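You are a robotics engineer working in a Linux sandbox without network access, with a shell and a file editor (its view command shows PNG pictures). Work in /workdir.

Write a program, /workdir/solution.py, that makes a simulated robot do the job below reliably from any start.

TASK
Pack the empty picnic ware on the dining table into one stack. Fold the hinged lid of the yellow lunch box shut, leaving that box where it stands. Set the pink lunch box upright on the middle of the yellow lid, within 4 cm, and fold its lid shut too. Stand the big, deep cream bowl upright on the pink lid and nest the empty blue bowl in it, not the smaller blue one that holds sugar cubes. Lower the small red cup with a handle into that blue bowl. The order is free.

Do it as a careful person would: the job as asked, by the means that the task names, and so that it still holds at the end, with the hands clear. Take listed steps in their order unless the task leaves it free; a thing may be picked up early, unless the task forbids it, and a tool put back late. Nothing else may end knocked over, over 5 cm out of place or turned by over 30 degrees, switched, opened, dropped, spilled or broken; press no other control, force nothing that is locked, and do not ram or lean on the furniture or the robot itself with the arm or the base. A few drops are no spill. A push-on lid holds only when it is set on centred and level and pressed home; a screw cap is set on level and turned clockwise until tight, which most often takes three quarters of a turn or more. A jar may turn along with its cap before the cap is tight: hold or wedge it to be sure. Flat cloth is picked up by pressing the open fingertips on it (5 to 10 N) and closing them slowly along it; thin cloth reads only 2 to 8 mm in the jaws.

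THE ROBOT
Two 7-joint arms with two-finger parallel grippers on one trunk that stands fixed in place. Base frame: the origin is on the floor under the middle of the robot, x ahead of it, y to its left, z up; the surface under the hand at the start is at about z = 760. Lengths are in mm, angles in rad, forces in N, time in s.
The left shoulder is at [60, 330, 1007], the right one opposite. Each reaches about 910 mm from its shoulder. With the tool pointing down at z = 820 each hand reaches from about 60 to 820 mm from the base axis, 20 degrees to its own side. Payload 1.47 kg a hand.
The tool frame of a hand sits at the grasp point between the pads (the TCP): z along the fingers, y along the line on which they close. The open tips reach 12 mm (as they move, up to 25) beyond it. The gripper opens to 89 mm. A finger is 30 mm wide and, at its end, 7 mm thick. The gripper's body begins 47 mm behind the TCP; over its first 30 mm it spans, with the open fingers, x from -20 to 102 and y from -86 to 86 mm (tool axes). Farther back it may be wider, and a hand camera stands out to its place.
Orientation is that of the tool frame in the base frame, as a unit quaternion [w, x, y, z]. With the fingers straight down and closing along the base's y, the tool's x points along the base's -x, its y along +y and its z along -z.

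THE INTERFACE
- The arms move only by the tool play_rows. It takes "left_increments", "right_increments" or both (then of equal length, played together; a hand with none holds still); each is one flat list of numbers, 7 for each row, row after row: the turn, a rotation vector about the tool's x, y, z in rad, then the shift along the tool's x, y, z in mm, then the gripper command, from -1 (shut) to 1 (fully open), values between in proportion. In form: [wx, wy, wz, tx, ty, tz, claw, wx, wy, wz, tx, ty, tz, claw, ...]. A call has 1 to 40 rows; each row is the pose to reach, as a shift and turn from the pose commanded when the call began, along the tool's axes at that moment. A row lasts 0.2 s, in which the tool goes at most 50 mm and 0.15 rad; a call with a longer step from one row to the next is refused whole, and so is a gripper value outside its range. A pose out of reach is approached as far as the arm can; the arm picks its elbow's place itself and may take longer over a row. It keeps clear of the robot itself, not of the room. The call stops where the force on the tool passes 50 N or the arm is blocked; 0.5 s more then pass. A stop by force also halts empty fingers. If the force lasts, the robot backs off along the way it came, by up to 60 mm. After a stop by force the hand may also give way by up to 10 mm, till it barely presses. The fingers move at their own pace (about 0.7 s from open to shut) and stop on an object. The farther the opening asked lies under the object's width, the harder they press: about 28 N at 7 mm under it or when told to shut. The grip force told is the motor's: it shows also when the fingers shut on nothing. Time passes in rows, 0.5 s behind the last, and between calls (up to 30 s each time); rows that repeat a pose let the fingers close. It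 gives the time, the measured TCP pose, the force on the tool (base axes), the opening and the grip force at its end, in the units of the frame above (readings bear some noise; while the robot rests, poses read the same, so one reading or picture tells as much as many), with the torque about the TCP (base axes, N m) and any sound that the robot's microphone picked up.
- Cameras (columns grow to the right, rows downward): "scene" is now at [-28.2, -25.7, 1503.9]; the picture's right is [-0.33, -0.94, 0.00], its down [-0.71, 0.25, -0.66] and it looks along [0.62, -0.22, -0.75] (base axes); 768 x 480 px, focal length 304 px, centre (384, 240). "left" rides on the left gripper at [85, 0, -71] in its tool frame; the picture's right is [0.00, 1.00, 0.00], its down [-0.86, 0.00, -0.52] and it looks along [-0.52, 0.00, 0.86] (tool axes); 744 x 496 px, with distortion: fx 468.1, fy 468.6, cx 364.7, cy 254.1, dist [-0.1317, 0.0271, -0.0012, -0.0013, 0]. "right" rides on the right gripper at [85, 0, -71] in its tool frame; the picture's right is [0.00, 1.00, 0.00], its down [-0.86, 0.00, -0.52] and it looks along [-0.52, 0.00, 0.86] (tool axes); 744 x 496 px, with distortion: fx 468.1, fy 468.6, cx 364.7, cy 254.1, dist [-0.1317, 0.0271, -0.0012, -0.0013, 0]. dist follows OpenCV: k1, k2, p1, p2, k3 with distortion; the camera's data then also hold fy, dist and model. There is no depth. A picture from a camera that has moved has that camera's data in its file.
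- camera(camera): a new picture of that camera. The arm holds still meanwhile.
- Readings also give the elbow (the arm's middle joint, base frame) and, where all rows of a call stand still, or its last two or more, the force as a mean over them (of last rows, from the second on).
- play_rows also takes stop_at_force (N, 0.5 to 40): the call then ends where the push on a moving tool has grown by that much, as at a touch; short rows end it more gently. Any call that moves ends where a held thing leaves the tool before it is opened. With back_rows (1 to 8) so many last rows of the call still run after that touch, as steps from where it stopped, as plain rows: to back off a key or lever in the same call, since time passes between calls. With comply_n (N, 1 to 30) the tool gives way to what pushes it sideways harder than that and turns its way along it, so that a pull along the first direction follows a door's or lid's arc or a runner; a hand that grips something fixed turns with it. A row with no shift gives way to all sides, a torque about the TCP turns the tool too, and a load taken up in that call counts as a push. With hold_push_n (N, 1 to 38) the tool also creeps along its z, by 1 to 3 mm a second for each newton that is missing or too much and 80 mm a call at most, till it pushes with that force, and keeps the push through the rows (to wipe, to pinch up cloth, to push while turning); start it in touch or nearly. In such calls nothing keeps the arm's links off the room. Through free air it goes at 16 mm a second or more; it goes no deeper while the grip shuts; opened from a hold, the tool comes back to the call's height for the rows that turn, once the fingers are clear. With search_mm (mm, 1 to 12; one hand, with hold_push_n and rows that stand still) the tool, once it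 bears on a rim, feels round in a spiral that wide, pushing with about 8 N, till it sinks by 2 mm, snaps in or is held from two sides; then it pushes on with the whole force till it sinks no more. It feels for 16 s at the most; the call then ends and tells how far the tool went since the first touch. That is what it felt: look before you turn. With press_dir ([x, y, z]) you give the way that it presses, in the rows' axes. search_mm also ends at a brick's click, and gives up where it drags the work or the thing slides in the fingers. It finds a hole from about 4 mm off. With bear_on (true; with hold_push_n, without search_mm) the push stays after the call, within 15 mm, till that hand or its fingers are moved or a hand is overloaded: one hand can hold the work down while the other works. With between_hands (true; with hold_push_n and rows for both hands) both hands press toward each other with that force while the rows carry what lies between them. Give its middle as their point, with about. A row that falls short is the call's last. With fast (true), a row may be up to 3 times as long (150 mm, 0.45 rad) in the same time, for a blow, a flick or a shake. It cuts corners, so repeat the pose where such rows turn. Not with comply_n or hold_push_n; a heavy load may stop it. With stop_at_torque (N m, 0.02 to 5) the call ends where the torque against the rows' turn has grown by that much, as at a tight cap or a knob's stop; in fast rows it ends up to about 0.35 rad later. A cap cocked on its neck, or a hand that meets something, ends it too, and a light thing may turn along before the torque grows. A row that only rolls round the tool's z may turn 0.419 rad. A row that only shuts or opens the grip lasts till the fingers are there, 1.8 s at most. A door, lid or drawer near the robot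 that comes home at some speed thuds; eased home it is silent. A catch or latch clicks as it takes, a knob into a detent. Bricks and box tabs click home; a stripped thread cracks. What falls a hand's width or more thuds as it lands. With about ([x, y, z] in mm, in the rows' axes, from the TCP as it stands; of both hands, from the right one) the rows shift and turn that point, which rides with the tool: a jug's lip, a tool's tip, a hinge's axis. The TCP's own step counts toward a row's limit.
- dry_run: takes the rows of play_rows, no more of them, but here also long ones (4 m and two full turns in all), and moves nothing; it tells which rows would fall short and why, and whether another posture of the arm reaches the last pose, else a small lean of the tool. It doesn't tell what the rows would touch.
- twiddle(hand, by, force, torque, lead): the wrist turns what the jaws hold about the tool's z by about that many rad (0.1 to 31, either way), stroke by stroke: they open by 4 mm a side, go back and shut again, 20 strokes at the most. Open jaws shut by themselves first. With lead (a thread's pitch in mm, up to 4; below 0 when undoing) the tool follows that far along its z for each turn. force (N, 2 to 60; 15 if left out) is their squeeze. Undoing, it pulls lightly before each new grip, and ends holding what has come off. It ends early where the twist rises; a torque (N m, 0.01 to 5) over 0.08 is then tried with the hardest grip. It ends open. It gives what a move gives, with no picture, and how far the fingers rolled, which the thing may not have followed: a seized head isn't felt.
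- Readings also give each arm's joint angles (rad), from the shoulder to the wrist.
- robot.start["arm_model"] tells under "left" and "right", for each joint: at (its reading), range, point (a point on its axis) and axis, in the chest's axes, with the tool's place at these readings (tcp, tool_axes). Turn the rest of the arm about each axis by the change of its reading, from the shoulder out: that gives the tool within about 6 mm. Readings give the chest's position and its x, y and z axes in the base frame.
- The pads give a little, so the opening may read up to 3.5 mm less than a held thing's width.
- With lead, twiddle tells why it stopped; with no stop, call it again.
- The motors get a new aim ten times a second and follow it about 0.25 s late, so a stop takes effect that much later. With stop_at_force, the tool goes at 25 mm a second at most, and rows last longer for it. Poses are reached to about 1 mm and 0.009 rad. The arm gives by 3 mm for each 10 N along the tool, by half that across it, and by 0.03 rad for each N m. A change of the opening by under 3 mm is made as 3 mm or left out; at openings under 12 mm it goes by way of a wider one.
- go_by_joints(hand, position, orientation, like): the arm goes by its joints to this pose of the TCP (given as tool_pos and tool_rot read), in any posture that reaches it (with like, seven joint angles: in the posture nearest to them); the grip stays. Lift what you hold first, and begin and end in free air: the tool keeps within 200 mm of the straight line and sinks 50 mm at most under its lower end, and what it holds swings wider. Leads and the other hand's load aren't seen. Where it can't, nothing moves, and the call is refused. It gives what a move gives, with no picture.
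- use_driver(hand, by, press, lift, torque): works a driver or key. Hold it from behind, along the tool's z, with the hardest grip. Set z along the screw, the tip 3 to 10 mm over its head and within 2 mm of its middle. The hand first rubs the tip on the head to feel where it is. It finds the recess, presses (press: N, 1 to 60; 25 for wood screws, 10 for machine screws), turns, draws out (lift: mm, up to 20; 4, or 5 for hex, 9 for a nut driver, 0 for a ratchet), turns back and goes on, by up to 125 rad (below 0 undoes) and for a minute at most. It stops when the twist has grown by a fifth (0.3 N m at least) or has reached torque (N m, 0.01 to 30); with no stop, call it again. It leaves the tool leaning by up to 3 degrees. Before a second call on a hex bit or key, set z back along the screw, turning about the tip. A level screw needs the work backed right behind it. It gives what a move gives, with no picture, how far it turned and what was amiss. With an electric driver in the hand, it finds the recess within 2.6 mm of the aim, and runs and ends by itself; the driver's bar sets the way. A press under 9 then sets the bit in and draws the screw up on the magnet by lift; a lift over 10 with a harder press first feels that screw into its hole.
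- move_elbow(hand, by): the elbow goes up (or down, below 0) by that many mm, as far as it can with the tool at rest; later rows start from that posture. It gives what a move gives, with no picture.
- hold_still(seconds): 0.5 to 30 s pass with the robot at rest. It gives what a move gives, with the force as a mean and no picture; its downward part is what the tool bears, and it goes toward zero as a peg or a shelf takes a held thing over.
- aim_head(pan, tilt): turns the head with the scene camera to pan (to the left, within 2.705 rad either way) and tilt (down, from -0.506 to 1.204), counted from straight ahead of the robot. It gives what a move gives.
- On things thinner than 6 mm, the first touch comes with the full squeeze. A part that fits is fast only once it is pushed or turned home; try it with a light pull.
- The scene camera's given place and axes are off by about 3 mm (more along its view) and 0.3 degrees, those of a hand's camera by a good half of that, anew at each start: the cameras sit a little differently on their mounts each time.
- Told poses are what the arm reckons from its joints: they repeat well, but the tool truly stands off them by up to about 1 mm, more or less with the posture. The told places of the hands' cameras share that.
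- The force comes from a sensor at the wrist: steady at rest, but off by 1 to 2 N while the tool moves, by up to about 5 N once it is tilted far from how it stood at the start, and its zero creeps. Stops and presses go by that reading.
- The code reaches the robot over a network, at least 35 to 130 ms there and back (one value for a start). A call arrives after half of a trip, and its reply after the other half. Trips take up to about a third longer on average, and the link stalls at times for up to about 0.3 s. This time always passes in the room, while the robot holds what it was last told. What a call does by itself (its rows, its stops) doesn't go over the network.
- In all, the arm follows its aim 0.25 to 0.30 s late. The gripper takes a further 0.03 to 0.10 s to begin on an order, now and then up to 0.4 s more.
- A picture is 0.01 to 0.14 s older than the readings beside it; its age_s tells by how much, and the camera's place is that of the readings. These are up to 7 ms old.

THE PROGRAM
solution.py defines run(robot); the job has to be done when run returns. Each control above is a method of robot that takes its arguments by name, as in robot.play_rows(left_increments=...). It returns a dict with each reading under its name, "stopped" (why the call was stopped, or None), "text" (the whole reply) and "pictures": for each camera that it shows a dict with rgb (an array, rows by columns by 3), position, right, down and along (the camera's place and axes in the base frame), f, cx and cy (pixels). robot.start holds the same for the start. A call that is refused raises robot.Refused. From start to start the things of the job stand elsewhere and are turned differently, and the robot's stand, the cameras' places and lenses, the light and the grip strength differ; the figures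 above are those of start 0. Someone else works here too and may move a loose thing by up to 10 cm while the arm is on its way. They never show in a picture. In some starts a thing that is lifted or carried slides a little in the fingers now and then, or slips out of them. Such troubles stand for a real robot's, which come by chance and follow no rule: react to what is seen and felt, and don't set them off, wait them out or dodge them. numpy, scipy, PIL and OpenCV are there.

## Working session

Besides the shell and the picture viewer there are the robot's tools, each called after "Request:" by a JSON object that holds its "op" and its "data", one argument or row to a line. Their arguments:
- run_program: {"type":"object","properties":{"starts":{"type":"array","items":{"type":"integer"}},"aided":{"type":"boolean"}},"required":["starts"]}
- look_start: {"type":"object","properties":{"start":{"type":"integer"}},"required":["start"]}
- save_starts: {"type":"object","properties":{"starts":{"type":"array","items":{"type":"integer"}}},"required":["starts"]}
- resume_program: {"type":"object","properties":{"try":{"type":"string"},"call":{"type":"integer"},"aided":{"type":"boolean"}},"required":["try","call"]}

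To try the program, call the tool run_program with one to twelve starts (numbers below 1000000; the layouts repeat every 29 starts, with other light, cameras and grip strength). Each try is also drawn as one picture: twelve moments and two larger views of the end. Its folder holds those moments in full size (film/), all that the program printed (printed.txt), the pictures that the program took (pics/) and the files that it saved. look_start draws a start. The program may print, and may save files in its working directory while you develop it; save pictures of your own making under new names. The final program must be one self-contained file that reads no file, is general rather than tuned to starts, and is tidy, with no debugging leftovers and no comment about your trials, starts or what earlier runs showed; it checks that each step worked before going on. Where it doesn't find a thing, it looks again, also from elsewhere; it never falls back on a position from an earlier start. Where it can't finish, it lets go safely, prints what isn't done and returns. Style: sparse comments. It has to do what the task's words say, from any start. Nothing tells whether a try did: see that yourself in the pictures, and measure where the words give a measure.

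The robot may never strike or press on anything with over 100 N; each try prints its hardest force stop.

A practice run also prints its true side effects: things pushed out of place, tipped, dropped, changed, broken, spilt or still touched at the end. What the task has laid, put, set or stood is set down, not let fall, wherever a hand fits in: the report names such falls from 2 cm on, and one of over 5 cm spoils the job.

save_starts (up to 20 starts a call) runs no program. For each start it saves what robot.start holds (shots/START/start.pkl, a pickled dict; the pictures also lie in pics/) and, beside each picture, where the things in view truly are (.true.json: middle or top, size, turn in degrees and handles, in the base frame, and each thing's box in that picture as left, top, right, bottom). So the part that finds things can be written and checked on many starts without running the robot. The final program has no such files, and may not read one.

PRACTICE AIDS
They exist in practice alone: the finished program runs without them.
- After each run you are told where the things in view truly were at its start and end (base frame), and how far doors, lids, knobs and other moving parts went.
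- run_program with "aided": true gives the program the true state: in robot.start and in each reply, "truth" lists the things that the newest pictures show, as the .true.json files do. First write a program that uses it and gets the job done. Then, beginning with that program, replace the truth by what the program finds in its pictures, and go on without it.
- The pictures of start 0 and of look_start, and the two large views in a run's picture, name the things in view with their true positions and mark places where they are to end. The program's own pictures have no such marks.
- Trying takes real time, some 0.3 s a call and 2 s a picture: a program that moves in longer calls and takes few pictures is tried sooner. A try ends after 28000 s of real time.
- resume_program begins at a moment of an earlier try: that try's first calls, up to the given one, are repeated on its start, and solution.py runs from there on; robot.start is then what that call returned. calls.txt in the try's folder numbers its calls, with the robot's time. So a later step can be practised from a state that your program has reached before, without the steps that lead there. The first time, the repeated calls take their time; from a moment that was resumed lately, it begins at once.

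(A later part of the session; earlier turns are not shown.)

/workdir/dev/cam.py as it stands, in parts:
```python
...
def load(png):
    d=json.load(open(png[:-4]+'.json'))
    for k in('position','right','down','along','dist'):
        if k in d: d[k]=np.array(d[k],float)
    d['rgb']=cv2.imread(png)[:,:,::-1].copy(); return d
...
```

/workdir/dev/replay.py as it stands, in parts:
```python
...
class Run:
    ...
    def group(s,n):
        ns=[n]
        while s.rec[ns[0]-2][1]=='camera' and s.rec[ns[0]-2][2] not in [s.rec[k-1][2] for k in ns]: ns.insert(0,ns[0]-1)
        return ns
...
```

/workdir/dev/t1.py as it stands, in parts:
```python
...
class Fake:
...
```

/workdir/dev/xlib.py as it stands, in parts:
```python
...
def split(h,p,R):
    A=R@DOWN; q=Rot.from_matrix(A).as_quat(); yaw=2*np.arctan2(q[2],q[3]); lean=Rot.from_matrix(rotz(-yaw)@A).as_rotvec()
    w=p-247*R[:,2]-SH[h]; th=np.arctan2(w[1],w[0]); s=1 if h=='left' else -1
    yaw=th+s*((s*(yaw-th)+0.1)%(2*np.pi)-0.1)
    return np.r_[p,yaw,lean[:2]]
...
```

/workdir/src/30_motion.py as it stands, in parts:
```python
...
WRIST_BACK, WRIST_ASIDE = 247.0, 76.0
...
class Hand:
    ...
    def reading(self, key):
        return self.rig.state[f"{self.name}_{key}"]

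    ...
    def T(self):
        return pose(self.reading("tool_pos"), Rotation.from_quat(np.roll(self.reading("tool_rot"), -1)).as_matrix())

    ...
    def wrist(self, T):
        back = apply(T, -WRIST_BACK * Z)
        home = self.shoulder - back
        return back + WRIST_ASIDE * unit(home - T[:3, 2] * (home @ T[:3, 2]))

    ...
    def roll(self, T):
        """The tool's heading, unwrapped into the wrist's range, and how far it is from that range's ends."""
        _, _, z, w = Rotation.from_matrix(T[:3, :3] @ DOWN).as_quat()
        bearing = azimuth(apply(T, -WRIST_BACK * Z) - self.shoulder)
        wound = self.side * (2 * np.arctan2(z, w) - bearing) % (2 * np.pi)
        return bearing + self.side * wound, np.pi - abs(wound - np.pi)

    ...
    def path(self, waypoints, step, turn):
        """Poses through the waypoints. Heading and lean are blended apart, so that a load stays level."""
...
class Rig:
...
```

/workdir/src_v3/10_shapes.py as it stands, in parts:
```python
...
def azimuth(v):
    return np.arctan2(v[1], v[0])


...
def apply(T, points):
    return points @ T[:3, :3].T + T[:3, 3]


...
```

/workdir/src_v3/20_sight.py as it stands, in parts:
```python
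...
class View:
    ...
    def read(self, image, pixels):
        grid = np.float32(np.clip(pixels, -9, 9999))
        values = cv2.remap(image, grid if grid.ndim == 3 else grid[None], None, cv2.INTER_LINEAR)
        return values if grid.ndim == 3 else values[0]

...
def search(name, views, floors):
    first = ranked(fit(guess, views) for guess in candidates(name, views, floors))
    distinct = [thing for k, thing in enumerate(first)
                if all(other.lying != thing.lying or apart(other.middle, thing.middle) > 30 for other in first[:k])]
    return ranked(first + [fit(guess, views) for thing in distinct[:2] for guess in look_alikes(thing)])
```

```bash
cd /workdir && cut -c1-210 runs/020_start62/log.txt | sed -n 30,215p
```

```text
   #26 t66 r n1 [326 160 838] F[0.0, 0.2, -0.2] g36.0  
   #27 t69 r n9 [329 155 796] F[0.2, 0.0, -0.1] g36.0 stop=4.0 
   #28 t70 r n1 [330 155 797] F[-0.1, 0.0, 0.9] g2.8  
   #29 t72 r n5 [329 156 829] F[0.3, 0.2, -2.8] g2.8   +1.7s rel[0 -0 3] t2
 held #31 pink[398 75 810] t1 y27 lid105 m100 T[400 76 810] y27 lid105 t2 
   #32 t75 r n10 [368 39 912] F[0.2, 0.4, -2.3] g2.8   +4.7s rel[1 -0 3] t1
 held #34 pink[418 -54 894] t0 y15 lid106 m99 T[420 -53 895] y15 lid105 t1 
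   #35 t78 r n9 [415 -96 913] F[0.3, 0.1, -2.5] g2.8   +7.5s rel[0 0 3] t1
 held #37 pink[440 -199 896] t0 y1 lid107 m98 T[441 -198 896] y0 lid105 t1 
   #38 t79 r n1 [414 -96 911] F[0.2, 0.0, -2.5] g2.8   +8.6s rel[1 0 3] t1
   #39 t82 r n17 [415 -95 872] F[0.2, 0.1, -1.7] g2.8 stop=3.5 stopped in row 12 (right hand): TOUCH +11.8s rel[0 -1 3] t0
   #40 t83 r n1 [415 -96 872] F[0.1, 0.1, 0.0] g22.0  
   #41 t85 r n8 [414 -89 916] F[0.4, 0.1, -0.2] g22.0  
   #42 t86 r n3 [414 -84 956] F[0.2, 0.0, -0.2] g22.0  
   #43 t92 r n22 [311 -501 1189] F[0.2, 0.2, -0.3] g22.0  
 see #46 cup[745 191 787] t0 y106 m87 T[751 190 788] t0 y107
 see #46 blue[663 32 790] t0 m92 T[667 31 791] t0
 see #46 cream[660 -261 795] t0 m91 T[662 -261 795] t0
 see #46 pink[439 -198 855] t0 y-0 lid105 m96 T[440 -198 856] y-1 lid105 t0
   #47 t97 r n19 [276 -197 1059] F[0.2, -0.3, -0.1] g0.0  
 near #48 pink[442 -198 855] t0 y-0 lid106 m98 T[440 -198 856] y-1 lid105 t0 
   #49 t101 r n9 [276 -197 990] F[0.3, -0.3, -0.2] g0.0 stop=4.0 
   #50 t104 r n16 [447 -197 979] F[0.3, 0.5, -0.2] g0.0  
   #51 t107 r n11 [490 -197 954] F[0.1, 0.1, -0.3] g0.0 stop=6 
   #52 t109 r n10 [490 -198 939] F[-0.4, -0.1, 1.5] g0.0 stop=3 stopped in row 8 (right hand): TOUCH
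   #53 t112 r n8 [491 -198 937] F[-1.6, -1.3, 10.2] g0.0 hold=10 
   #54 t114 r n8 [492 -198 933] F[-1.0, -1.6, 17.2] g0.0 hold=17 heard: click
   #55 t115 r n4 [488 -198 973] F[0.2, 0.2, -0.6] g0.0  
   #56 t120 r n21 [310 -501 1190] F[0.3, 0.1, -0.3] g0.0  
 see #59 cup[742 193 787] t0 y106 m88 T[751 190 788] t0 y107
 see #59 blue[663 31 790] t0 m93 T[667 31 791] t0
 see #59 cream[660 -261 795] t0 m90 T[662 -261 795] t0
 see #59 pink[438 -198 855] t0 y0 lid0 m97 T[438 -198 856] y-1 lid-0 t0
PLAN cream right at [602 -318 825] z [ 0.19  0.19 -0.96] x [ 0.71 -0.71  0.  ] cost 1.5 to [380 -256 972] z [ 0.19  0.19 -0.96] cost 0.7
   #60 t126 r n17 [579 -339 930] F[-0.2, -0.1, -0.4] g36.0  
 near #61 cream[663 -261 795] t0 m95 T[662 -261 795] t0 
   #62 t128 r n5 [597 -326 869] F[0.1, -0.3, -0.7] g36.0  
 near #63 cream[663 -261 795] t0 m94 T[662 -261 795] t0 
   #64 t129 r n1 [596 -328 866] F[0.0, 0.1, -0.1] g36.0  
   #65 t132 r n9 [605 -318 825] F[-0.1, 0.0, -0.3] g36.0 stop=4.0 
   #66 t133 r n1 [605 -318 825] F[0.1, 0.8, 0.2] g2.8  
   #67 t134 r n5 [605 -319 857] F[0.1, 0.1, -4.1] g2.8   +1.7s rel[-1 1 0] t1
 held #69 cream[663 -262 826] t0 m89 T[662 -263 826] t1 
   #70 t137 r n9 [504 -267 996] F[0.2, 0.0, -3.7] g2.8   +4.4s rel[-0 0 1] t1
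 held #72 cream[562 -210 966] t1 m85 T[562 -211 966] t1 
   #73 t140 r n8 [380 -255 1012] F[0.3, 0.1, -3.7] g2.8   +7.0s rel[-0 1 1] t0
 held #75 cream[438 -198 983] t0 m89 T[437 -199 982] t0 
   #76 t141 r n1 [380 -253 1012] F[0.2, -0.1, -3.7] g2.8   +8.2s rel[0 1 1] t1
   #77 t144 r n17 [379 -254 978] F[0.2, 0.0, -2.4] g2.8 stop=3.5 stopped in row 11 (right hand): TOUCH +11.1s rel[-1 1 4] t0
   #78 t145 r n1 [379 -254 978] F[0.0, -0.2, -0.4] g22.0  
   #79 t147 r n8 [370 -263 1021] F[0.3, 0.0, -0.6] g22.0  
   #80 t148 r n2 [362 -271 1059] F[-0.3, 0.1, -0.4] g22.0  
   #81 t152 r n13 [311 -500 1190] F[0.0, 0.2, -0.5] g22.0  
 see #84 cup[745 191 787] t0 y107 m86 T[751 190 788] t0 y107
 see #84 blue[663 33 790] t0 m92 T[667 31 791] t0
 see #84 cream[437 -198 943] t0 m91 T[437 -198 944] t0
PLAN blue right at [592 14 823] z [ 0.33  0.09 -0.94] x [-0.26  0.97 -0.  ] cost 2.0 to [364 -192 975] z [ 0.34 -0.03 -0.94] cost 5.4
   #85 t162 r n37 [555 4 925] F[0.2, -0.1, -0.2] g36.0  
 near #86 blue[663 33 790] t0 m97 T[667 31 791] t0 
   #87 t163 r n5 [577 11 866] F[0.2, 0.2, -0.5] g36.0  
 near #88 blue[663 34 791] t0 m98 T[667 31 791] t0 
   #89 t164 r n1 [579 10 863] F[0.2, 0.1, -0.4] g36.0  
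   #90 t167 r n9 [592 15 823] F[0.2, 0.0, -0.3] g36.0 stop=4.0 
   #91 t168 r n1 [593 14 824] F[1.2, -0.9, 2.0] g3.7  
   #92 t170 r n5 [592 14 856] F[0.3, -0.2, -2.8] g3.7   +1.7s rel[-0 -2 2] t2
 held #94 blue[662 34 819] t2 m94 T[662 33 819] t2 
   #95 t174 r n17 [441 -73 1079] F[0.2, -0.1, -3.0] g3.1   +6.1s rel[1 -1 8] t1 SLID
 held #97 blue[514 -63 1040] t1 m95 T[516 -64 1038] t1 
   #98 t177 r n9 [362 -195 1086] F[0.3, 0.1, -2.8] g3.1   +8.8s rel[1 -2 8] t0 SLID
 held #100 blue[436 -199 1048] t0 m93 T[438 -201 1046] t0 
   #101 t178 r n2 [368 -196 1086] F[-0.2, -0.4, -2.3] g3.1   +10.2s rel[1 -2 8] t3 SLID
   #102 t184 r n32 [368 -195 996] F[0.3, 0.1, -2.7] g2.8 stop=3.5 stopped in row 25 (right hand): TOUCH +15.9s rel[1 -0 8] t2 SLID
   #103 t185 r n1 [368 -195 998] F[1.0, 0.0, 2.4] g12.4  
   #104 t187 r n8 [354 -194 1038] F[0.1, -0.2, -6.3] g13.3  
   #105 t188 r n3 [342 -192 1076] F[0.1, 0.0, -6.2] g13.3  
   #106 t195 r n31 [309 -501 1191] F[0.2, 0.0, 0.1] g12.7  
 see #109 cup[745 191 787] t0 y106 m88 T[751 190 788] t0 y107
 see #109 blue[279 -251 800] t19 m95 T[281 -250 801] t19
 see #109 cream None T[343 -248 830] t74
 see #109 pink[484 -195 854] t0 y12 lid0 m95 T[484 -196 856] y12 lid-0 t0
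 see #109 yellow[445 -198 781] t0 y2 lid0 m50 T[445 -199 782] y2 lid-0
   #110 t201 l n11 [470 259 1170] F[-0.2, 0.2, -0.5] g88.7  
 see #112 yellow[440 -211 781] t0 y-179 lid0 m65 T[445 -199 782] y2 lid-0
>>> set the pink box on the yellow one: no hand can take pink
   #113 t204 l n11 [309 500 1191] F[0.1, -0.3, -0.3] g88.7  
 see #116 cup[745 190 787] t0 y107 m88 T[751 190 788] t0 y107
 see #116 blue[279 -251 800] t19 m95 T[281 -250 801] t19
 see #116 cream None T[343 -248 830] t74
 see #116 pink[483 -195 854] t0 y12 lid0 m95 T[484 -196 856] y12 lid-0 t0
 see #116 yellow[446 -198 781] t0 y4 lid0 m49 T[445 -199 782] y2 lid-0
   #117 t209 l n11 [470 259 1170] F[0.1, 0.3, -0.5] g88.7  
 see #119 yellow[439 -211 781] t0 y0 lid0 m69 T[445 -199 782] y2 lid-0
>>> set the pink box on the yellow one: no hand can take pink
   #120 t213 l n11 [309 500 1189] F[0.2, -0.1, 0.0] g88.7  
 see #123 cup[745 190 787] t0 y106 m87 T[751 190 788] t0 y107
 see #123 blue[279 -251 800] t19 m95 T[281 -250 801] t19
 see #123 cream None T[343 -248 830] t74
 see #123 pink[484 -195 854] t0 y12 lid0 m95 T[484 -196 856] y12 lid-0 t0
 see #123 yellow[447 -197 781] t0 y5 lid0 m50 T[445 -199 782] y2 lid-0
   #124 t217 l n11 [471 260 1170] F[0.3, 0.5, -0.5] g88.7  
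 see #126 yellow[441 -211 781] t0 y-178 lid0 m64 T[445 -199 782] y2 lid-0
>>> set the pink box on the yellow one: no hand can take pink
   #127 t221 l n11 [310 501 1191] F[0.0, -0.1, -0.1] g88.7  
 see #130 cup[745 190 787] t0 y106 m87 T[751 190 788] t0 y107
 see #130 blue[279 -251 800] t19 m95 T[281 -250 801] t19
 see #130 cream None T[343 -248 830] t74
 see #130 pink[483 -195 854] t0 y12 lid0 m95 T[484 -196 856] y12 lid-0 t0
 see #130 yellow[445 -198 781] t0 y4 lid0 m50 T[445 -199 782] y2 lid-0
   #131 t225 l n11 [469 259 1170] F[0.1, 0.2, 0.1] g88.7  
 see #133 yellow[441 -211 781] t0 y2 lid0 m64 T[445 -199 782] y2 lid-0
>>> set the pink box on the yellow one: no hand can take pink
   #134 t229 l n11 [311 501 1192] F[-0.1, 0.0, -0.4] g88.7  
 see #137 cup[745 190 787] t0 y106 m88 T[751 190 788] t0 y107
 see #137 blue[279 -251 800] t19 m95 T[281 -250 801] t19
 see #137 cream None T[343 -248 830] t74
 see #137 pink[483 -195 854] t0 y12 lid0 m95 T[484 -196 856] y12 lid-0 t0
 see #137 yellow[446 -198 781] t0 y-176 lid0 m50 T[445 -199 782] y2 lid-0
   #138 t233 l n11 [470 260 1170] F[0.2, 0.5, -0.2] g88.7  
 see #140 yellow[439 -211 781] t0 y-180 lid0 m65 T[445 -199 782] y2 lid-0
>>> set the pink box on the yellow one: no hand can take pink
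   #141 t237 l n11 [309 500 1192] F[-0.4, -0.1, -0.3] g88.7  
 see #144 cup[745 191 787] t0 y106 m88 T[751 190 788] t0 y107
 see #144 blue[279 -251 800] t19 m95 T[281 -250 801] t19
 see #144 cream None T[343 -248 830] t74
 see #144 pink[484 -195 854] t0 y12 lid0 m95 T[484 -196 856] y12 lid-0 t0
 see #144 yellow[444 -198 781] t0 y3 lid0 m53 T[445 -199 782] y2 lid-0
   #145 t241 l n11 [470 258 1170] F[0.1, 0.4, -0.4] g88.7  
 see #147 yellow[438 -211 781] t0 y-180 lid0 m64 T[445 -199 782] y2 lid-0
>>> set the pink box on the yellow one: no hand can take pink
   #148 t245 l n11 [310 500 1190] F[-0.3, -0.2, -0.2] g88.7  
 see #151 cup[745 190 787] t0 y107 m88 T[751 190 788] t0 y107
 see #151 blue[279 -251 800] t19 m95 T[281 -250 801] t19
 see #151 cream None T[343 -248 830] t74
 see #151 pink[484 -195 854] t0 y12 lid0 m95 T[484 -196 856] y12 lid-0 t0
 see #151 yellow[445 -198 781] t0 y-177 lid0 m50 T[445 -199 782] y2 lid-0
   #152 t249 l n11 [470 260 1170] F[0.1, 0.3, -0.1] g88.7  
 see #154 yellow[438 -211 781] t0 y-180 lid0 m65 T[445 -199 782] y2 lid-0
>>> set the pink box on the yellow one: no hand can take pink
   #155 t253 l n11 [310 501 1190] F[0.0, -0.2, -0.3] g88.7  
 see #158 cup[745 190 787] t0 y106 m88 T[751 190 788] t0 y107
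 see #158 blue[279 -251 800] t19 m94 T[281 -250 801] t19
 see #158 cream None T[343 -248 830] t74
 see #158 pink[484 -195 854] t0 y12 lid0 m95 T[484 -196 856] y12 lid-0 t0
 see #158 yellow[445 -198 781] t0 y-177 lid0 m50 T[445 -199 782] y2 lid-0
>>> Not done: set the pink box on the yellow one; stand the cream bowl on the pink lid; nest the blue bowl in the cream one; lower the cup into the blue bowl
```

```bash
cd /workdir && cut -c1-330 runs/020_start64/log.txt | sed -n 30,75p
```

```text
   #26 t63 l n1 [436 290 796] F[0.1, -0.5, 1.4] g2.8  
   #27 t65 l n5 [436 290 828] F[-0.2, 0.6, -2.8] g2.8   +1.7s rel[-0 0 3] t2
 held #29 pink[357 220 810] t2 y-61 lid104 m98 T[358 218 811] y-61 lid105 t2 
   #30 t68 l n12 [392 104 911] F[0.2, 0.3, -2.9] g2.8   +5.2s rel[-0 -0 3] t1
 held #32 pink[363 3 893] t1 y-29 lid104 m97 T[364 2 894] y-29 lid105 t1 
   #33 t71 l n9 [365 -46 911] F[0.5, 0.4, -2.7] g2.8   +8.1s rel[-0 -0 3] t0
 held #35 pink[389 -148 894] t0 y-0 lid105 m97 T[391 -148 895] y0 lid105 t0 
   #36 t72 l n1 [365 -47 911] F[-0.4, -0.1, -2.6] g2.8   +9.3s rel[-0 -0 3] t1
   #37 t75 l n17 [366 -45 871] F[-0.2, 0.3, -2.1] g2.8 stop=3.5 stopped in row 12 (left hand): TOUCH +12.4s rel[-0 -0 3] t0
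   #38 t76 l n1 [366 -46 871] F[0.0, 0.2, 0.2] g22.0  
   #39 t79 l n8 [366 -40 916] F[0.0, 0.2, -0.5] g22.0  
   #40 t80 l n3 [366 -33 955] F[-0.4, 0.5, 0.0] g22.0  
   #41 t85 l n22 [312 499 1190] F[0.1, -0.2, 0.0] g22.0  
 see #44 cup[620 309 787] t0 y136 m86 T[621 310 788] t0 y137
 see #44 blue[583 100 790] t0 m86 T[584 101 791] t0
 see #44 cream[596 -265 796] t0 m89 T[598 -263 795] t0
 see #44 pink[392 -147 855] t0 y-0 lid105 m94 T[392 -148 856] y0 lid105 t0
   #45 t90 r n19 [250 -249 1098] F[0.5, 0.6, -0.3] g0.0  right hand out of reach, approached as far as the arm can: row 14 (row 14: joint 1, 7 at its end (1 is at the shoulder); short by 21.0 mm and 0.122 rad)
>>> shut the pink lid: the right hand didn't get through: out of reach
   #46 t93 r n14 [311 -500 1190] F[-0.1, 0.2, -0.4] g0.0  
 see #49 cup[620 309 787] t0 y136 m87 T[621 310 788] t0 y137
 see #49 blue[583 100 790] t0 m83 T[584 101 791] t0
 see #49 cream[597 -265 796] t0 m88 T[598 -263 795] t0
 see #49 pink[392 -147 855] t0 y-0 lid105 m94 T[392 -148 856] y0 lid105 t0
   #50 t98 r n19 [250 -247 1098] F[0.4, 0.4, 0.1] g0.0  right hand out of reach, approached as far as the arm can: row 14 (row 14: joint 1, 7 at its end (1 is at the shoulder); short by 20.0 mm and 0.105 rad)
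>>> shut the pink lid: the right hand didn't get through: out of reach
   #51 t101 r n14 [310 -501 1189] F[0.0, 0.1, -0.3] g0.0  
 see #54 cup[620 309 787] t0 y136 m86 T[621 310 788] t0 y137
 see #54 blue[582 101 790] t0 m84 T[584 101 791] t0
 see #54 cream[596 -265 796] t0 m88 T[598 -263 795] t0
 see #54 pink[392 -147 855] t0 y-0 lid105 m94 T[392 -148 856] y0 lid105 t0
   #55 t106 r n19 [251 -249 1097] F[0.1, 0.5, 0.1] g0.0  right hand out of reach, approached as far as the arm can: row 14 (row 14: joint 1, 7 at its end (1 is at the shoulder); short by 21.0 mm and 0.122 rad)
>>> shut the pink lid: the right hand didn't get through: out of reach
   #56 t109 r n14 [310 -500 1190] F[-0.2, 0.1, 0.0] g0.0  
 see #59 cup[620 309 787] t0 y136 m86 T[621 310 788] t0 y137
 see #59 blue[582 100 790] t0 m83 T[584 101 791] t0
 see #59 cream[596 -265 796] t0 m89 T[598 -263 795] t0
 see #59 pink[392 -147 855] t0 y-0 lid105 m94 T[392 -148 856] y0 lid105 t0
   #60 t114 r n19 [252 -250 1098] F[0.1, 0.3, -0.5] g0.0  right hand out of reach, approached as far as the arm can: row 14 (row 14: joint 1, 7 at its end (1 is at the shoulder); short by 23.0 mm and 0.122 rad)
>>> shut the pink lid: the right hand didn't get through: out of reach
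   #61 t117 r n14 [310 -501 1190] F[-0.4, 0.5, 0.2] g0.0  
 see #64 cup[620 309 787] t0 y136 m86 T[621 310 788] t0 y137
 see #64 blue[583 100 790] t0 m83 T[584 101 791] t0
 see #64 cream[597 -265 796] t0 m89 T[598 -263 795] t0
 see #64 pink[392 -147 855] t0 y-0 lid105 m94 T[392 -148 856] y0 lid105 t0
   #65 t121 r n19 [251 -249 1097] F[-0.3, 0.5, -0.2] g0.0  right hand out of reach, approached as far as the arm can: row 14 (row 14: joint 1, 7 at its end (1 is at the shoulder); short by 21.0 mm and 0.122 rad)
```

View /workdir/runs/020_start62/film.png

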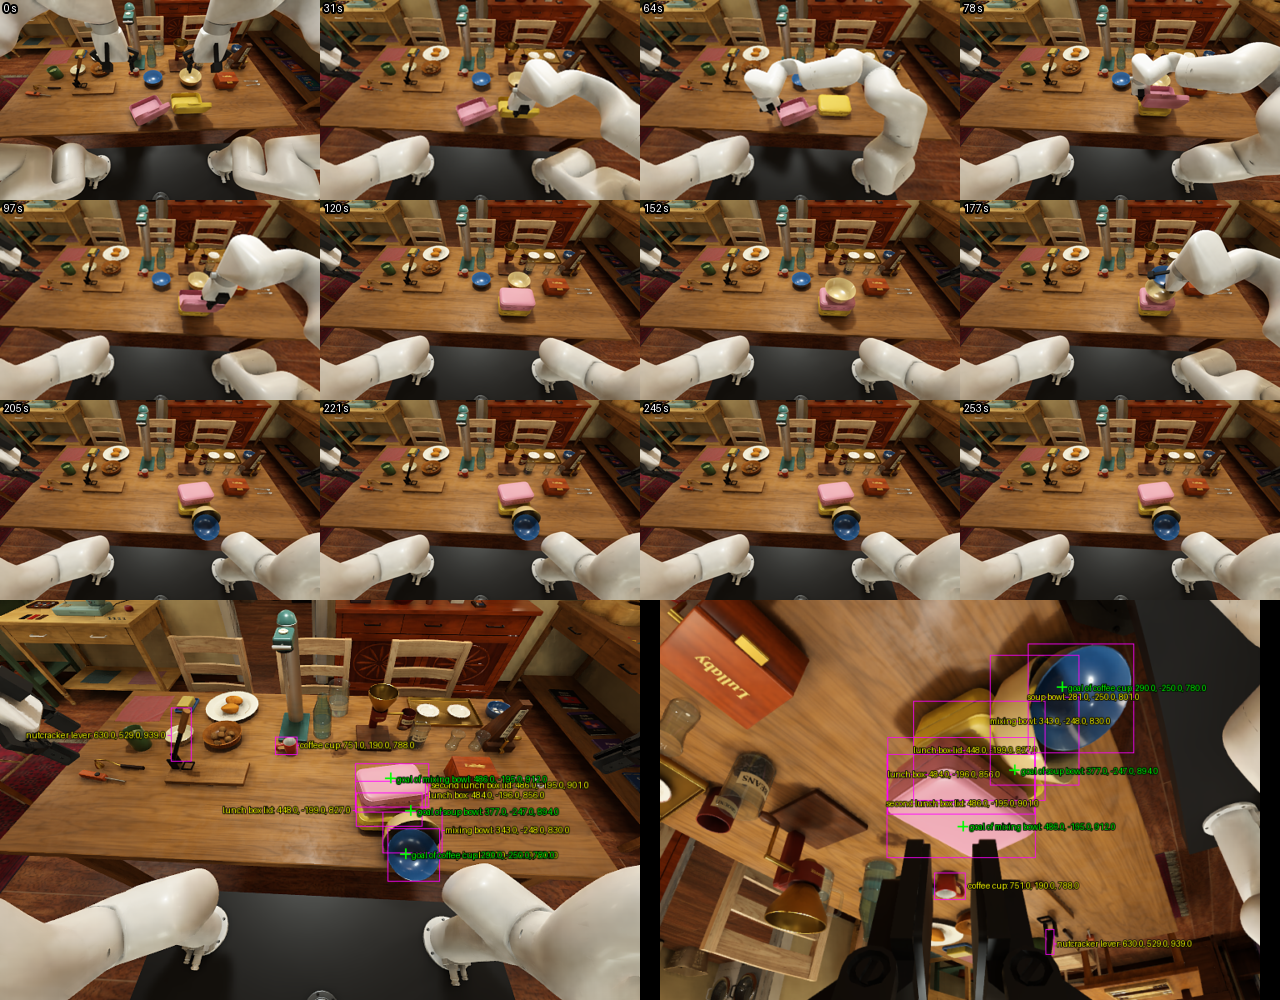

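```bash
cd /workdir && cat > dev/nest.py <<'E'
import glob,re,sys
for f in sorted(sum([glob.glob(f'runs/{a}_*/log.txt') for a in sys.argv[1:]],[])):
    L=open(f).read().split('\n')
    for i,l in enumerate(L):
        if l.startswith('PLAN blue') and float(re.search(r'to \[\S+ \S+ (\d+)',l).group(1))>900:
            for k in range(i+1,len(L)):
                if L[k].startswith(('PLAN','>>>')): break
                if 'stop=3.5' in L[k] and ' n1 ' in L[k+1]:
                    g=lambda s:re.search(r'\[(\S+ \S+ \S+)\] F(\[.*?\]) g(\S+)',s).groups()
                    a,b,c,d=[g(L[k+j]) for j in range(4)]
                    rel=re.search(r'rel\[.*',L[k]); 
                    print(f[5:16].replace('_start',':').strip('/'),l.split()[2][0],'z',a[0].split()[2],a[1],'g'+a[2],rel.group(0) if rel else '','|',b[0].split()[2],b[1],'g'+b[2],'|',c[1][1:-1].split()[-1],'g'+c[2],d[1][1:-1].split()[-1])
E
python3 dev/nest.py 010 011 012 013 014 017 018 019 020
```

```text
010:4 r z 996 [0.7, 0.1, -1.7] g4.9 rel[-1 2 1] t5 | 997 [0.4, -1.7, 2.6] g12.8 | 0.1 g12.8 0.1
010:5 l z 999 [-0.2, 0.0, -2.3] g3.6 rel[0 -2 12] t4 SLID | 1000 [0.9, -1.1, 2.7] g12.4 | 0.0 g12.8 0.0
010:6 l z 993 [0.0, -0.2, -2.6] g2.7 rel[3 -1 4] t3 | 995 [1.0, -0.9, 2.5] g12.2 | -0.4 g12.9 -0.3
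010:7 l z 990 [-0.2, 0.2, -1.9] g4.1 rel[1 -0 2] t2 | 992 [1.5, -1.2, 2.8] g12.4 | -0.6 g12.8 -0.5
010:8 r z 992 [-0.6, -1.4, -1.7] g3.6 rel[-1 1 1] t3 | 993 [1.7, 0.3, 2.3] g12.3 | -0.3 g12.9 -0.2
013:10 l z 991 [0.6, 0.8, -2.5] g4.0 rel[1 -1 3] t2 | 992 [1.6, -0.3, 2.1] g12.4 | -0.4 g12.8 -0.7
013:11 l z 995 [-0.1, -0.4, -2.2] g6.1 rel[-0 0 1] t3 | 996 [0.3, 0.8, 0.7] g12.9 | 0.1 g12.9 0.1
013:12 r z 993 [-0.5, -0.1, -1.7] g5.6 rel[1 -0 1] t3 | 993 [0.2, 0.0, 1.1] g12.7 | 0.4 g12.7 0.4
013:13 r z 991 [0.2, 0.0, -2.3] g4.8 rel[-1 -1 2] t3 | 992 [1.1, 1.1, 2.3] g12.7 | 0.0 g12.7 0.1
013:14 r z 997 [-0.4, 0.6, -1.8] g5.9 rel[-1 -1 7] t2 | 998 [0.4, 1.7, 1.7] g12.8 | 0.3 g12.8 0.2
013:15 l z 993 [-0.1, -0.2, -2.5] g4.8 rel[0 -0 1] t3 | 994 [1.0, -1.1, 2.0] g12.3 | -0.1 g12.9 0.0
013:16 l z 992 [0.1, 0.2, -2.3] g5.5 rel[1 -0 3] t3 | 993 [2.4, 0.3, 2.3] g12.5 | -0.5 g12.9 0.0
013:9 r z 990 [0.1, -0.2, -1.8] g3.9 rel[-0 -1 1] t3 | 992 [1.5, -0.5, 2.3] g12.3 | -0.1 g12.9 0.2
014:17 r z 991 [0.1, 0.1, -2.4] g4.5 rel[-1 -1 2] t3 | 993 [2.4, 0.8, 2.6] g12.5 | -0.1 g12.8 0.1
014:20 r z 994 [-0.7, -0.7, -1.7] g4.4 rel[-0 -0 3] t3 | 995 [1.2, -0.1, 2.7] g12.3 | 0.6 g12.8 -0.3
018:23 r z 990 [-0.3, 0.4, -2.5] g4.7 rel[0 -1 0] t3 | 991 [2.1, -0.4, 1.8] g12.5 | 0.2 g12.9 -0.1
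018:24 r z 991 [0.1, 0.3, -1.7] g4.8 rel[1 -1 1] t3 | 991 [0.3, 0.7, 0.5] g12.9 | 0.2 g12.9 0.1
018:25 r z 994 [-0.5, 0.2, -2.3] g4.8 rel[-0 -1 1] t3 | 994 [1.2, 0.3, 1.6] g12.8 | 0.0 g12.8 0.0
018:26 r z 996 [0.5, 0.0, -2.6] g5.5 rel[-0 1 1] t4 | 997 [2.1, -0.4, 1.8] g12.9 | -0.4 g12.9 -0.3
018:27 r z 994 [0.3, -0.3, -2.1] g5.9 rel[0 -1 1] t3 | 995 [1.4, -0.1, 1.0] g12.9 | -0.2 g12.9 -0.1
018:28 r z 991 [-0.1, -0.5, -3.0] g3.5 rel[-1 0 2] t3 | 992 [1.1, 0.5, 1.1] g12.8 | -1.0 g12.8 -0.9
019:23 r z 990 [0.2, -0.2, -2.1] g4.7 rel[0 -1 1] t3 | 992 [1.0, -0.1, 0.9] g12.9 | 0.0 g12.9 0.0
019:24 r z 991 [0.1, 0.1, -2.0] g5.1 rel[0 -1 2] t3 | 992 [0.6, 0.5, 1.8] g12.9 | 0.0 g12.9 0.1
019:25 r z 994 [-0.4, -0.2, -2.0] g4.8 rel[0 -1 1] t3 | 995 [0.4, 0.8, 1.6] g12.8 | 0.1 g12.8 -0.3
019:26 r z 994 [1.5, 0.2, -2.3] g4.7 rel[-1 2 1] t3 | 995 [0.8, -0.3, 0.4] g12.9 | -0.4 g12.9 -0.5
019:27 r z 995 [0.0, -0.4, -2.7] g5.9 rel[0 -0 2] t3 | 996 [0.8, 0.2, -0.1] g12.9 | 0.0 g12.9 -0.1
019:28 r z 993 [0.4, -0.8, -3.0] g5.2 rel[-0 -1 2] t3 | 994 [3.0, -0.9, 1.4] g12.5 | -0.8 g12.8 -1.1
020:58 r z 996 [0.4, 0.0, -1.9] g5.9 rel[-0 -1 1] t4 | 996 [1.2, 0.0, 1.3] g12.9 | -0.1 g12.9 -0.3
020:59 r z 994 [-0.2, 0.0, -1.7] g6.1 rel[1 -1 0] t3 | 995 [1.8, -0.2, 2.2] g12.2 | 0.1 g13.0 0.3
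020:60 l z 994 [0.2, -0.6, -1.6] g5.5 rel[-1 1 1] t4 | 996 [0.8, -1.7, 0.7] g12.7 | -0.2 g12.7 -0.2
020:61 r z 992 [-1.3, 0.9, -0.8] g6.1 rel[-1 -1 1] t3 | 993 [-0.3, 1.9, 1.7] g12.9 | 0.5 g12.9 1.0
020:62 r z 996 [0.3, 0.1, -2.7] g2.8 rel[1 -0 8] t2 SLID | 998 [1.0, 0.0, 2.4] g12.4 | -6.3 g13.3 -6.2
020:63 l z 1001 [-0.4, 0.5, -2.0] g5.9 rel[1 -2 1] t4 | 1002 [-0.2, 0.5, 0.1] g12.9 | -0.2 g12.9 -0.1
020:65 l z 996 [0.1, 0.2, -1.6] g2.7 rel[-0 -1 7] t2 | 998 [1.5, -1.0, 2.4] g12.4 | -0.4 g12.7 -0.1
020:66 l z 992 [0.0, -0.3, -2.7] g5.5 rel[-0 0 1] t3 | 992 [0.4, -0.3, 0.9] g12.7 | -0.3 g12.7 -0.5
020:67 r z 990 [0.7, -0.3, -2.8] g4.0 rel[1 -1 2] t3 | 991 [1.0, 0.5, 2.2] g12.4 | -0.1 g12.8 -0.4
020:68 l z 996 [0.0, -0.3, -2.8] g5.2 rel[0 1 1] t3 | 997 [-0.7, -1.1, 1.0] g12.9 | -0.4 g12.9 -0.3
020:69 l z 993 [-0.6, 0.4, -2.3] g3.5 rel[1 1 3] t3 | 994 [1.2, 0.2, 0.1] g12.9 | -0.9 g12.9 -0.8
```

```bash
cd /workdir && ls runs/020_start62/film runs/020_start62/pics | head -70; grep -n "" runs/020_start62/calls.txt | sed -n 95,108p | cut -c1-200; sed -n 1,200p dev/mont.py
```

```text
runs/020_start62/film:
00_0s.png
01_31s.png
02_64s.png
03_78s.png
04_97s.png
05_120s.png
06_152s.png
07_177s.png
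08_205s.png
09_221s.png
10_245s.png
11_253s.png

runs/020_start62/pics:
000_left.json
000_left.png
000_right.json
000_right.png
000_scene.json
000_scene.png
008_scene.json
008_scene.png
009_left.json
009_left.png
010_right.json
010_right.png
013_right.json
013_right.png
026_scene.json
026_scene.png
027_left.json
027_left.png
028_right.json
028_right.png
032_right.json
032_right.png
034_right.json
034_right.png
040_right.json
040_right.png
041_scene.json
041_scene.png
043_right.json
043_right.png
044_scene.json
044_scene.png
046_right.json
046_right.png
047_scene.json
047_scene.png
056_scene.json
056_scene.png
057_left.json
057_left.png
058_right.json
058_right.png
061_right.json
061_right.png
073_scene.json
073_scene.png
074_left.json
074_left.png
075_right.json
075_right.png
078_right.json
078_right.png
081_right.json
081_right.png
086_right.json
95:95 169.8 s play_rows
96:96 169.9 s camera
97:97 170.0 s camera
98:98 174.2 s play_rows
99:99 174.3 s camera
100:100 174.4 s camera
101:101 176.9 s play_rows
102:102 177.0 s camera
103:103 177.2 s camera
104:104 178.3 s play_rows
105:105 184.0 s play_rows
106:106 185.0 s play_rows
107:107 187.3 s play_rows
108:108 188.5 s play_rows
import sys,cv2,numpy as np
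def mont(files,out,cols=2,scale=1.0,labels=None):
    ims=[]
    for i,f in enumerate(files):
        im=cv2.imread(f) if isinstance(f,str) else f.copy()
        im=cv2.resize(im,None,fx=scale,fy=scale,interpolation=cv2.INTER_AREA if scale<1 else cv2.INTER_CUBIC)
        lab=labels[i] if labels else (f[-40:] if isinstance(f,str) else str(i))
        cv2.putText(im,lab,(5,18),0,0.55,(0,0,0),3);cv2.putText(im,lab,(5,18),0,0.55,(0,255,255),1)
        ims.append(im)
    H=max(i.shape[0] for i in ims);W=max(i.shape[1] for i in ims)
    rows=(len(ims)+cols-1)//cols
    M=np.zeros((rows*H,cols*W,3),np.uint8)
    for k,i in enumerate(ims): M[k//cols*H:k//cols*H+i.shape[0],k%cols*W:k%cols*W+i.shape[1]]=i
    cv2.imwrite(out,M)
if __name__=='__main__':
    mont(sys.argv[4:],sys.argv[1],int(sys.argv[2]),float(sys.argv[3]))
```

```bash
cd /workdir && cat > dev/j.py <<'E'
import sys; sys.path.insert(0,'dev')
from replay import *
np.set_printoptions(suppress=True,linewidth=170,precision=2)
st=pickle.load(open('shots/1/start.pkl','rb'))
if len(sys.argv)<2:
    for h in('left','right'): print(h,[np.round(j['range'],2).tolist() for j in st['arm_model'][h]['joints']] if 'joints' in st['arm_model'][h] else st['arm_model'][h])
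else:
  r=Rig(Fake(st))
  for a in sys.argv[2:]:
    d,lo,hi=a.split(':'); rec=pickle.load(open(glob.glob(f'runs/{d}/rec.pkl')[0],'rb')); h=r.hands[sys.argv[1]=='right']; print(d)
    for n,c,_,s in rec[int(lo)-1:int(hi)]:
        if c=='play_rows':
            r.state=s; T=h.T; print(n,T[:3,3].round(),'x',T[:3,0],'roll',np.array(h.roll(T)),'q',np.array(h.reading('joint angles')),'e',np.round(h.reading('elbow')),'s%.0f'%np.linalg.norm(h.wrist(T)-h.shoulder))
E
python3 dev/j.py; python3 dev/j.py right 020_start64:1:51 020_start63:43:52 020_start61:43:52 | cut -c1-170
```

```text
left {'at': [0.9732, -0.47892, -0.32847, 1.77535, -0.15394, 1.81881, -2.49931], 'range': [[-3.05433, 3.05433], [-2.02458, 2.05949], [-3.05433, 3.05433], [-0.05236, 3.15905], [-3.05433, 3.05433], [-1.65806, 3.10669], [-3.05433, 3.05433]], 'point': [[60.0, 330.0, 0.0], [60.0, 330.0, 0.0], [-16.0, 441.6, 260.0], [22.9, 414.7, 282.9], [280.8, 237.0, 441.7], [280.8, 237.0, 441.7], [341.8, 191.4, 344.8]], 'axis': [[0.0, 0.0, -1.0], [0.8267, 0.5627, 0.0], [0.2593, -0.3809, -0.8875], [0.6214, 0.7693, -0.1486], [-0.7766, 0.5796, -0.2467], [0.5981, 0.8014, 0.0], [-0.001, 0.0008, 1.0]], 'slides': [False, False, False, False, False, False, False], 'tcp': [342.0, 191.3, 195.0], 'tool_axes': [[-1.0, -0.0012, -0.001], [-0.0012, 1.0, -0.0008], [0.001, -0.0008, -1.0]]}
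right {'at': [1.19887, -0.40945, -0.46653, 1.76121, -0.18274, 1.74707, -2.40855], 'range': [[-3.05433, 3.05433], [-2.02458, 2.05949], [-3.05433, 3.05433], [-0.05236, 3.15905], [-3.05433, 3.05433], [-1.65806, 3.10669], [-3.05433, 3.05433]], 'point': [[60.0, -330.0, 0.0], [60.0, -330.0, 0.0], [17.6, -438.6, 268.8], [55.2, -407.2, 287.5], [305.2, -200.8, 422.6], [305.2, -200.8, 422.6], [361.7, -149.9, 325.6]], 'axis': [[0.0, 0.0, 1.0], [-0.9316, 0.3635, 0.0], [-0.1447, -0.3708, 0.9174], [-0.682, 0.7091, 0.1791], [0.7313, 0.6591, 0.1754], [-0.6695, 0.7428, 0.0001], [0.0, 0.0001, -1.0]], 'slides': [False, False, False, False, False, False, False], 'tcp': [361.7, -149.9, 175.8], 'tool_axes': [[-1.0, -0.0006, 0.0], [-0.0006, 1.0, 0.0001], [0.0, 0.0001, -1.0]]}
020_start64
2 [ 327. -330. 1146.] x [-1.  0.  0.] roll [-0.  0.] q [ 1.09 -0.89 -0.54  2.06 -0.43  1.86 -2.54] e [  -9. -519. 1227.] s431
3 [ 327. -330. 1146.] x [-1.  0.  0.] roll [-6.28  0.  ] q [ 1.09 -0.89 -0.54  2.06 -0.43  1.86 -2.54] e [  -9. -519. 1227.] s431
4 [ 310. -500. 1190.] x [-0.49 -0.79 -0.36] roll [-5.27  1.89] q [ 2.04 -1.62 -0.03  1.67 -0.95  2.71 -3.06] e [ 195. -592. 1046.] s481
8 [ 310. -500. 1190.] x [-0.49 -0.79 -0.36] roll [-5.27  1.89] q [ 2.04 -1.61 -0.03  1.67 -0.95  2.71 -3.06] e [ 195. -593. 1047.] s481
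10 [ 310. -500. 1190.] x [-0.49 -0.79 -0.36] roll [-5.27  1.89] q [ 2.04 -1.61 -0.03  1.67 -0.95  2.71 -3.06] e [ 195. -593. 1047.] s481
11 [ 310. -500. 1190.] x [-0.49 -0.79 -0.36] roll [-5.27  1.89] q [ 2.04 -1.61 -0.03  1.67 -0.95  2.71 -3.06] e [ 195. -593. 1047.] s481
12 [ 310. -500. 1190.] x [-0.49 -0.79 -0.36] roll [-5.27  1.89] q [ 2.04 -1.61 -0.03  1.67 -0.95  2.71 -3.06] e [ 195. -593. 1047.] s481
13 [ 310. -500. 1190.] x [-0.49 -0.79 -0.36] roll [-5.27  1.89] q [ 2.04 -1.61 -0.03  1.67 -0.95  2.71 -3.06] e [ 195. -593. 1047.] s481
14 [ 310. -500. 1190.] x [-0.49 -0.79 -0.36] roll [-5.27  1.89] q [ 2.04 -1.61 -0.03  1.67 -0.95  2.71 -3.06] e [ 194. -593. 1047.] s481
15 [ 310. -500. 1190.] x [-0.49 -0.79 -0.36] roll [-5.27  1.89] q [ 2.04 -1.61 -0.03  1.67 -0.95  2.71 -3.06] e [ 194. -593. 1047.] s481
16 [ 310. -500. 1190.] x [-0.49 -0.79 -0.36] roll [-5.27  1.89] q [ 2.04 -1.61 -0.03  1.67 -0.95  2.71 -3.06] e [ 194. -593. 1047.] s481
20 [ 310. -500. 1190.] x [-0.49 -0.79 -0.36] roll [-5.27  1.89] q [ 2.04 -1.61 -0.03  1.67 -0.95  2.71 -3.06] e [ 194. -593. 1047.] s481
22 [ 310. -500. 1190.] x [-0.49 -0.79 -0.36] roll [-5.27  1.89] q [ 2.04 -1.61 -0.03  1.67 -0.95  2.71 -3.06] e [ 194. -593. 1047.] s481
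24 [ 310. -500. 1190.] x [-0.49 -0.79 -0.36] roll [-5.27  1.89] q [ 2.04 -1.61 -0.03  1.67 -0.95  2.71 -3.06] e [ 194. -593. 1047.] s481
25 [ 310. -500. 1190.] x [-0.49 -0.79 -0.36] roll [-5.27  1.89] q [ 2.04 -1.61 -0.03  1.67 -0.95  2.71 -3.06] e [ 194. -593. 1047.] s481
26 [ 310. -500. 1190.] x [-0.49 -0.79 -0.36] roll [-5.27  1.89] q [ 2.04 -1.61 -0.03  1.67 -0.95  2.71 -3.06] e [ 194. -593. 1047.] s481
27 [ 310. -500. 1190.] x [-0.49 -0.79 -0.36] roll [-5.27  1.89] q [ 2.04 -1.61 -0.03  1.67 -0.95  2.71 -3.06] e [ 194. -593. 1047.] s481
30 [ 310. -500. 1190.] x [-0.49 -0.79 -0.36] roll [-5.27  1.89] q [ 2.04 -1.61 -0.03  1.67 -0.95  2.71 -3.06] e [ 194. -593. 1047.] s481
33 [ 310. -500. 1190.] x [-0.49 -0.79 -0.36] roll [-5.27  1.89] q [ 2.04 -1.61 -0.03  1.67 -0.95  2.71 -3.06] e [ 194. -593. 1047.] s481
36 [ 310. -500. 1190.] x [-0.49 -0.79 -0.36] roll [-5.27  1.89] q [ 2.04 -1.61 -0.03  1.67 -0.95  2.71 -3.06] e [ 194. -593. 1047.] s481
37 [ 310. -500. 1190.] x [-0.49 -0.79 -0.36] roll [-5.27  1.89] q [ 2.04 -1.61 -0.03  1.67 -0.95  2.71 -3.06] e [ 194. -593. 1047.] s481
38 [ 310. -500. 1190.] x [-0.49 -0.79 -0.36] roll [-5.27  1.89] q [ 2.04 -1.61 -0.03  1.67 -0.95  2.71 -3.06] e [ 194. -593. 1047.] s481
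39 [ 310. -500. 1190.] x [-0.49 -0.79 -0.36] roll [-5.27  1.89] q [ 2.04 -1.61 -0.03  1.67 -0.95  2.71 -3.06] e [ 194. -593. 1047.] s481
40 [ 310. -500. 1190.] x [-0.49 -0.79 -0.36] roll [-5.27  1.89] q [ 2.04 -1.61 -0.03  1.67 -0.95  2.71 -3.06] e [ 194. -593. 1047.] s481
41 [ 310. -500. 1190.] x [-0.49 -0.79 -0.36] roll [-5.27  1.89] q [ 2.04 -1.61 -0.03  1.67 -0.95  2.71 -3.06] e [ 194. -593. 1047.] s481
45 [ 250. -249. 1098.] x [ 0.81 -0.58 -0.1 ] roll [-3.76  2.22] q [ 3.03 -1.81 -0.14  2.1  -0.49  2.72 -3.06] e [ 356. -354.  988.] s369
46 [ 311. -500. 1190.] x [-0.5  -0.79 -0.35] roll [-5.27  1.89] q [ 2.05 -1.61 -0.03  1.67 -0.96  2.72 -3.06] e [ 196. -591. 1048.] s482
50 [ 250. -247. 1098.] x [ 0.81 -0.57 -0.1 ] roll [-3.75  2.22] q [ 3.05 -1.81 -0.15  2.1  -0.49  2.72 -3.06] e [ 356. -350.  989.] s371
51 [ 310. -501. 1189.] x [-0.49 -0.79 -0.36] roll [-5.27  1.89] q [ 2.05 -1.62 -0.02  1.67 -0.96  2.72 -3.05] e [ 197. -591. 1046.] s481
020_start63
43 [ 311. -499. 1192.] x [-0.5  -0.79 -0.35] roll [-5.27  1.88] q [-0.81 -0.45 -0.05  1.85  0.33  1.84  1.34] e [   2. -273. 1293.] s484
44 [ 311. -499. 1192.] x [-0.5  -0.79 -0.35] roll [-5.27  1.88] q [-0.81 -0.45 -0.05  1.85  0.33  1.84  1.34] e [   2. -273. 1293.] s484
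45 [ 311. -499. 1192.] x [-0.5  -0.79 -0.35] roll [-5.27  1.88] q [-0.81 -0.45 -0.05  1.85  0.33  1.84  1.34] e [   2. -273. 1293.] s484
46 [ 311. -499. 1192.] x [-0.5  -0.79 -0.35] roll [-5.27  1.88] q [-0.81 -0.45 -0.05  1.85  0.33  1.84  1.35] e [   2. -273. 1293.] s484
50 [ 224. -100. 1066.] x [ 1.    0.01 -0.  ] roll [-3.13  2.2 ] q [ 0.   -0.89  0.59  2.31  0.44  1.62  0.41] e [-140. -302. 1226.] s369
52 [ 227. -101.  995.] x [ 1.    0.01 -0.  ] roll [-3.14  2.21] q [ 0.02 -0.92  0.67  2.51  0.52  1.45  0.39] e [-148. -302. 1218.] s314
020_start61
44 [ 310. -500. 1190.] x [-0.49 -0.8  -0.35] roll [-5.26  1.89] q [-0.44 -0.48 -0.3   1.86  0.22  1.8   1.47] e [ -30. -305. 1290.] s483
45 [ 310. -500. 1190.] x [-0.49 -0.8  -0.35] roll [-5.26  1.89] q [-0.44 -0.48 -0.3   1.86  0.22  1.8   1.47] e [ -30. -305. 1290.] s483
46 [ 310. -500. 1190.] x [-0.49 -0.8  -0.35] roll [-5.26  1.89] q [-0.44 -0.48 -0.3   1.86  0.22  1.8   1.47] e [ -30. -305. 1290.] s483
47 [ 310. -500. 1190.] x [-0.49 -0.8  -0.35] roll [-5.26  1.89] q [-0.44 -0.48 -0.3   1.86  0.22  1.8   1.47] e [ -30. -305. 1290.] s483
48 [ 310. -500. 1190.] x [-0.49 -0.8  -0.35] roll [-5.26  1.89] q [-0.44 -0.48 -0.3   1.86  0.22  1.8   1.47] e [ -30. -305. 1290.] s483
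49 [ 310. -500. 1190.] x [-0.49 -0.8  -0.35] roll [-5.26  1.89] q [-0.44 -0.48 -0.3   1.86  0.22  1.8   1.47] e [ -30. -305. 1290.] s483
50 [ 310. -500. 1190.] x [-0.49 -0.8  -0.35] roll [-5.26  1.89] q [-0.44 -0.48 -0.3   1.86  0.22  1.8   1.47] e [ -30. -305. 1290.] s483
```

```bash
cd /workdir && cat > dev/j2.py <<'E'
import sys; sys.path.insert(0,'dev')
from replay import *
np.set_printoptions(suppress=True,linewidth=170,precision=2)
r=Rig(Fake(pickle.load(open('shots/1/start.pkl','rb'))))
S={'left':[],'right':[]}; Q={'left':[],'right':[]}; W={'left':[],'right':[]}
def wound(h):
    y,_=h.roll(h.T); b=azimuth(apply(h.T,-WRIST_BACK*Z)-h.shoulder); return h.side*(y-b)
for f in glob.glob('shots/*/start.pkl'):
    r.state=pickle.load(open(f,'rb'))
    for h in r.hands: S[h.name].append([*h.T[:3,3],(wound(h)+1)%(2*np.pi)-1,h.reading('joint angles')[6]])
for f in sorted(glob.glob('runs/01[03489]_*/rec.pkl')+glob.glob('runs/02*/rec.pkl')):
    if 'start64' in f: continue
    for n,c,_,st in pickle.load(open(f,'rb')):
        r.state=st
        for h in r.hands:
            if n==1: S[h.name].append([*h.T[:3,3],(wound(h)+1)%(2*np.pi)-1,h.reading('joint angles')[6]])
            if c=='camera' and np.abs(h.T-h.rest).max()<5: Q[h.name].append([*h.reading('joint angles'),*h.reading('elbow')])
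            if c=='play_rows' and n>4: W[h.name].append([wound(h)-np.pi-h.reading('joint angles')[6],*h.reading('joint angles')])
for k in S:
    print(k,'start'); print(np.percentile(S[k],[0,5,50,95,100],axis=0)); print('rest'); print(np.percentile(Q[k],[0,5,50,95,100],axis=0)); print('all'); print(np.percentile(W[k],[0,1,50,99,100],axis=0))
E
python3 dev/j2.py
```

```text
left start
[[ 312.4    59.9  1134.3     0.25   -2.56]
 [ 327.35   68.64 1136.8     0.33   -2.52]
 [ 352.7   176.3  1188.2     0.49   -2.45]
 [ 402.32  230.9  1233.2     0.67   -2.38]
 [ 457.    244.3  1238.3     0.69   -2.32]]
rest
[[  -2.69   -1.04   -0.73    1.81   -0.39    1.75    1.    -94.    219.9  1189.  ]
 [  -0.83   -0.63   -0.61    1.85    0.02    1.76    1.34  -75.    270.   1268.1 ]
 [  -0.37   -0.5    -0.34    1.87    0.2     1.78    1.5   -38.    311.9  1287.1 ]
 [   0.12   -0.46   -0.04    1.88    0.34    1.85    1.73    1.9   377.   1292.  ]
 [   0.81    0.82    2.42    1.89    0.59    2.04    2.24  110.1   523.   1294.  ]]
all
[[-0.98 -2.69 -1.33 -1.8   0.99 -1.24  0.02 -2.72]
 [-0.69 -1.5  -0.65 -0.62  1.31 -0.97  0.27 -2.24]
 [-0.21 -0.28 -0.48 -0.24  1.87  0.18  1.77  1.45]
 [ 0.45  1.12  0.86  1.43  2.6   0.81  1.96  2.22]
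 [ 0.76  2.77  1.23  2.42  2.7   1.07  2.04  2.57]]
right start
[[ 327.1  -330.1  1095.8    -0.     -2.7 ]
 [ 329.39 -329.58 1136.8     0.     -2.53]
 [ 367.2  -142.3  1184.9     0.55   -2.46]
 [ 429.08  -79.6  1233.6     0.66   -2.38]
 [ 549.9   -60.4  1240.1     0.69    2.79]]
rest
[[  -2.67   -0.71   -0.66    1.78   -0.47    1.75    0.85  -92.1  -548.1  1166.1 ]
 [  -1.09   -0.56   -0.5     1.85    0.1     1.76    1.28  -63.   -347.   1271.9 ]
 [  -0.6    -0.47   -0.2     1.86    0.27    1.81    1.42  -18.1  -291.   1291.1 ]
 [  -0.09   -0.45    0.13    1.88    0.38    1.87    1.63   19.   -260.1  1293.2 ]
 [   0.26    1.14    2.43    1.88    0.69    2.16    2.33  160.1  -213.   1294.1 ]]
all
[[-2.45 -2.67 -1.52 -0.72  1.17 -2.64 -0.36 -2.19]
 [-0.98 -2.23 -0.93 -0.59  1.39 -0.91  0.37 -1.59]
 [-0.08 -0.19 -0.46  0.05  1.87  0.21  1.42  1.25]
 [ 0.57  0.84  1.04  2.42  2.73  0.76  1.94  2.28]
 [ 0.94  1.31  1.74  2.58  2.84  1.66  2.16  2.75]]
```

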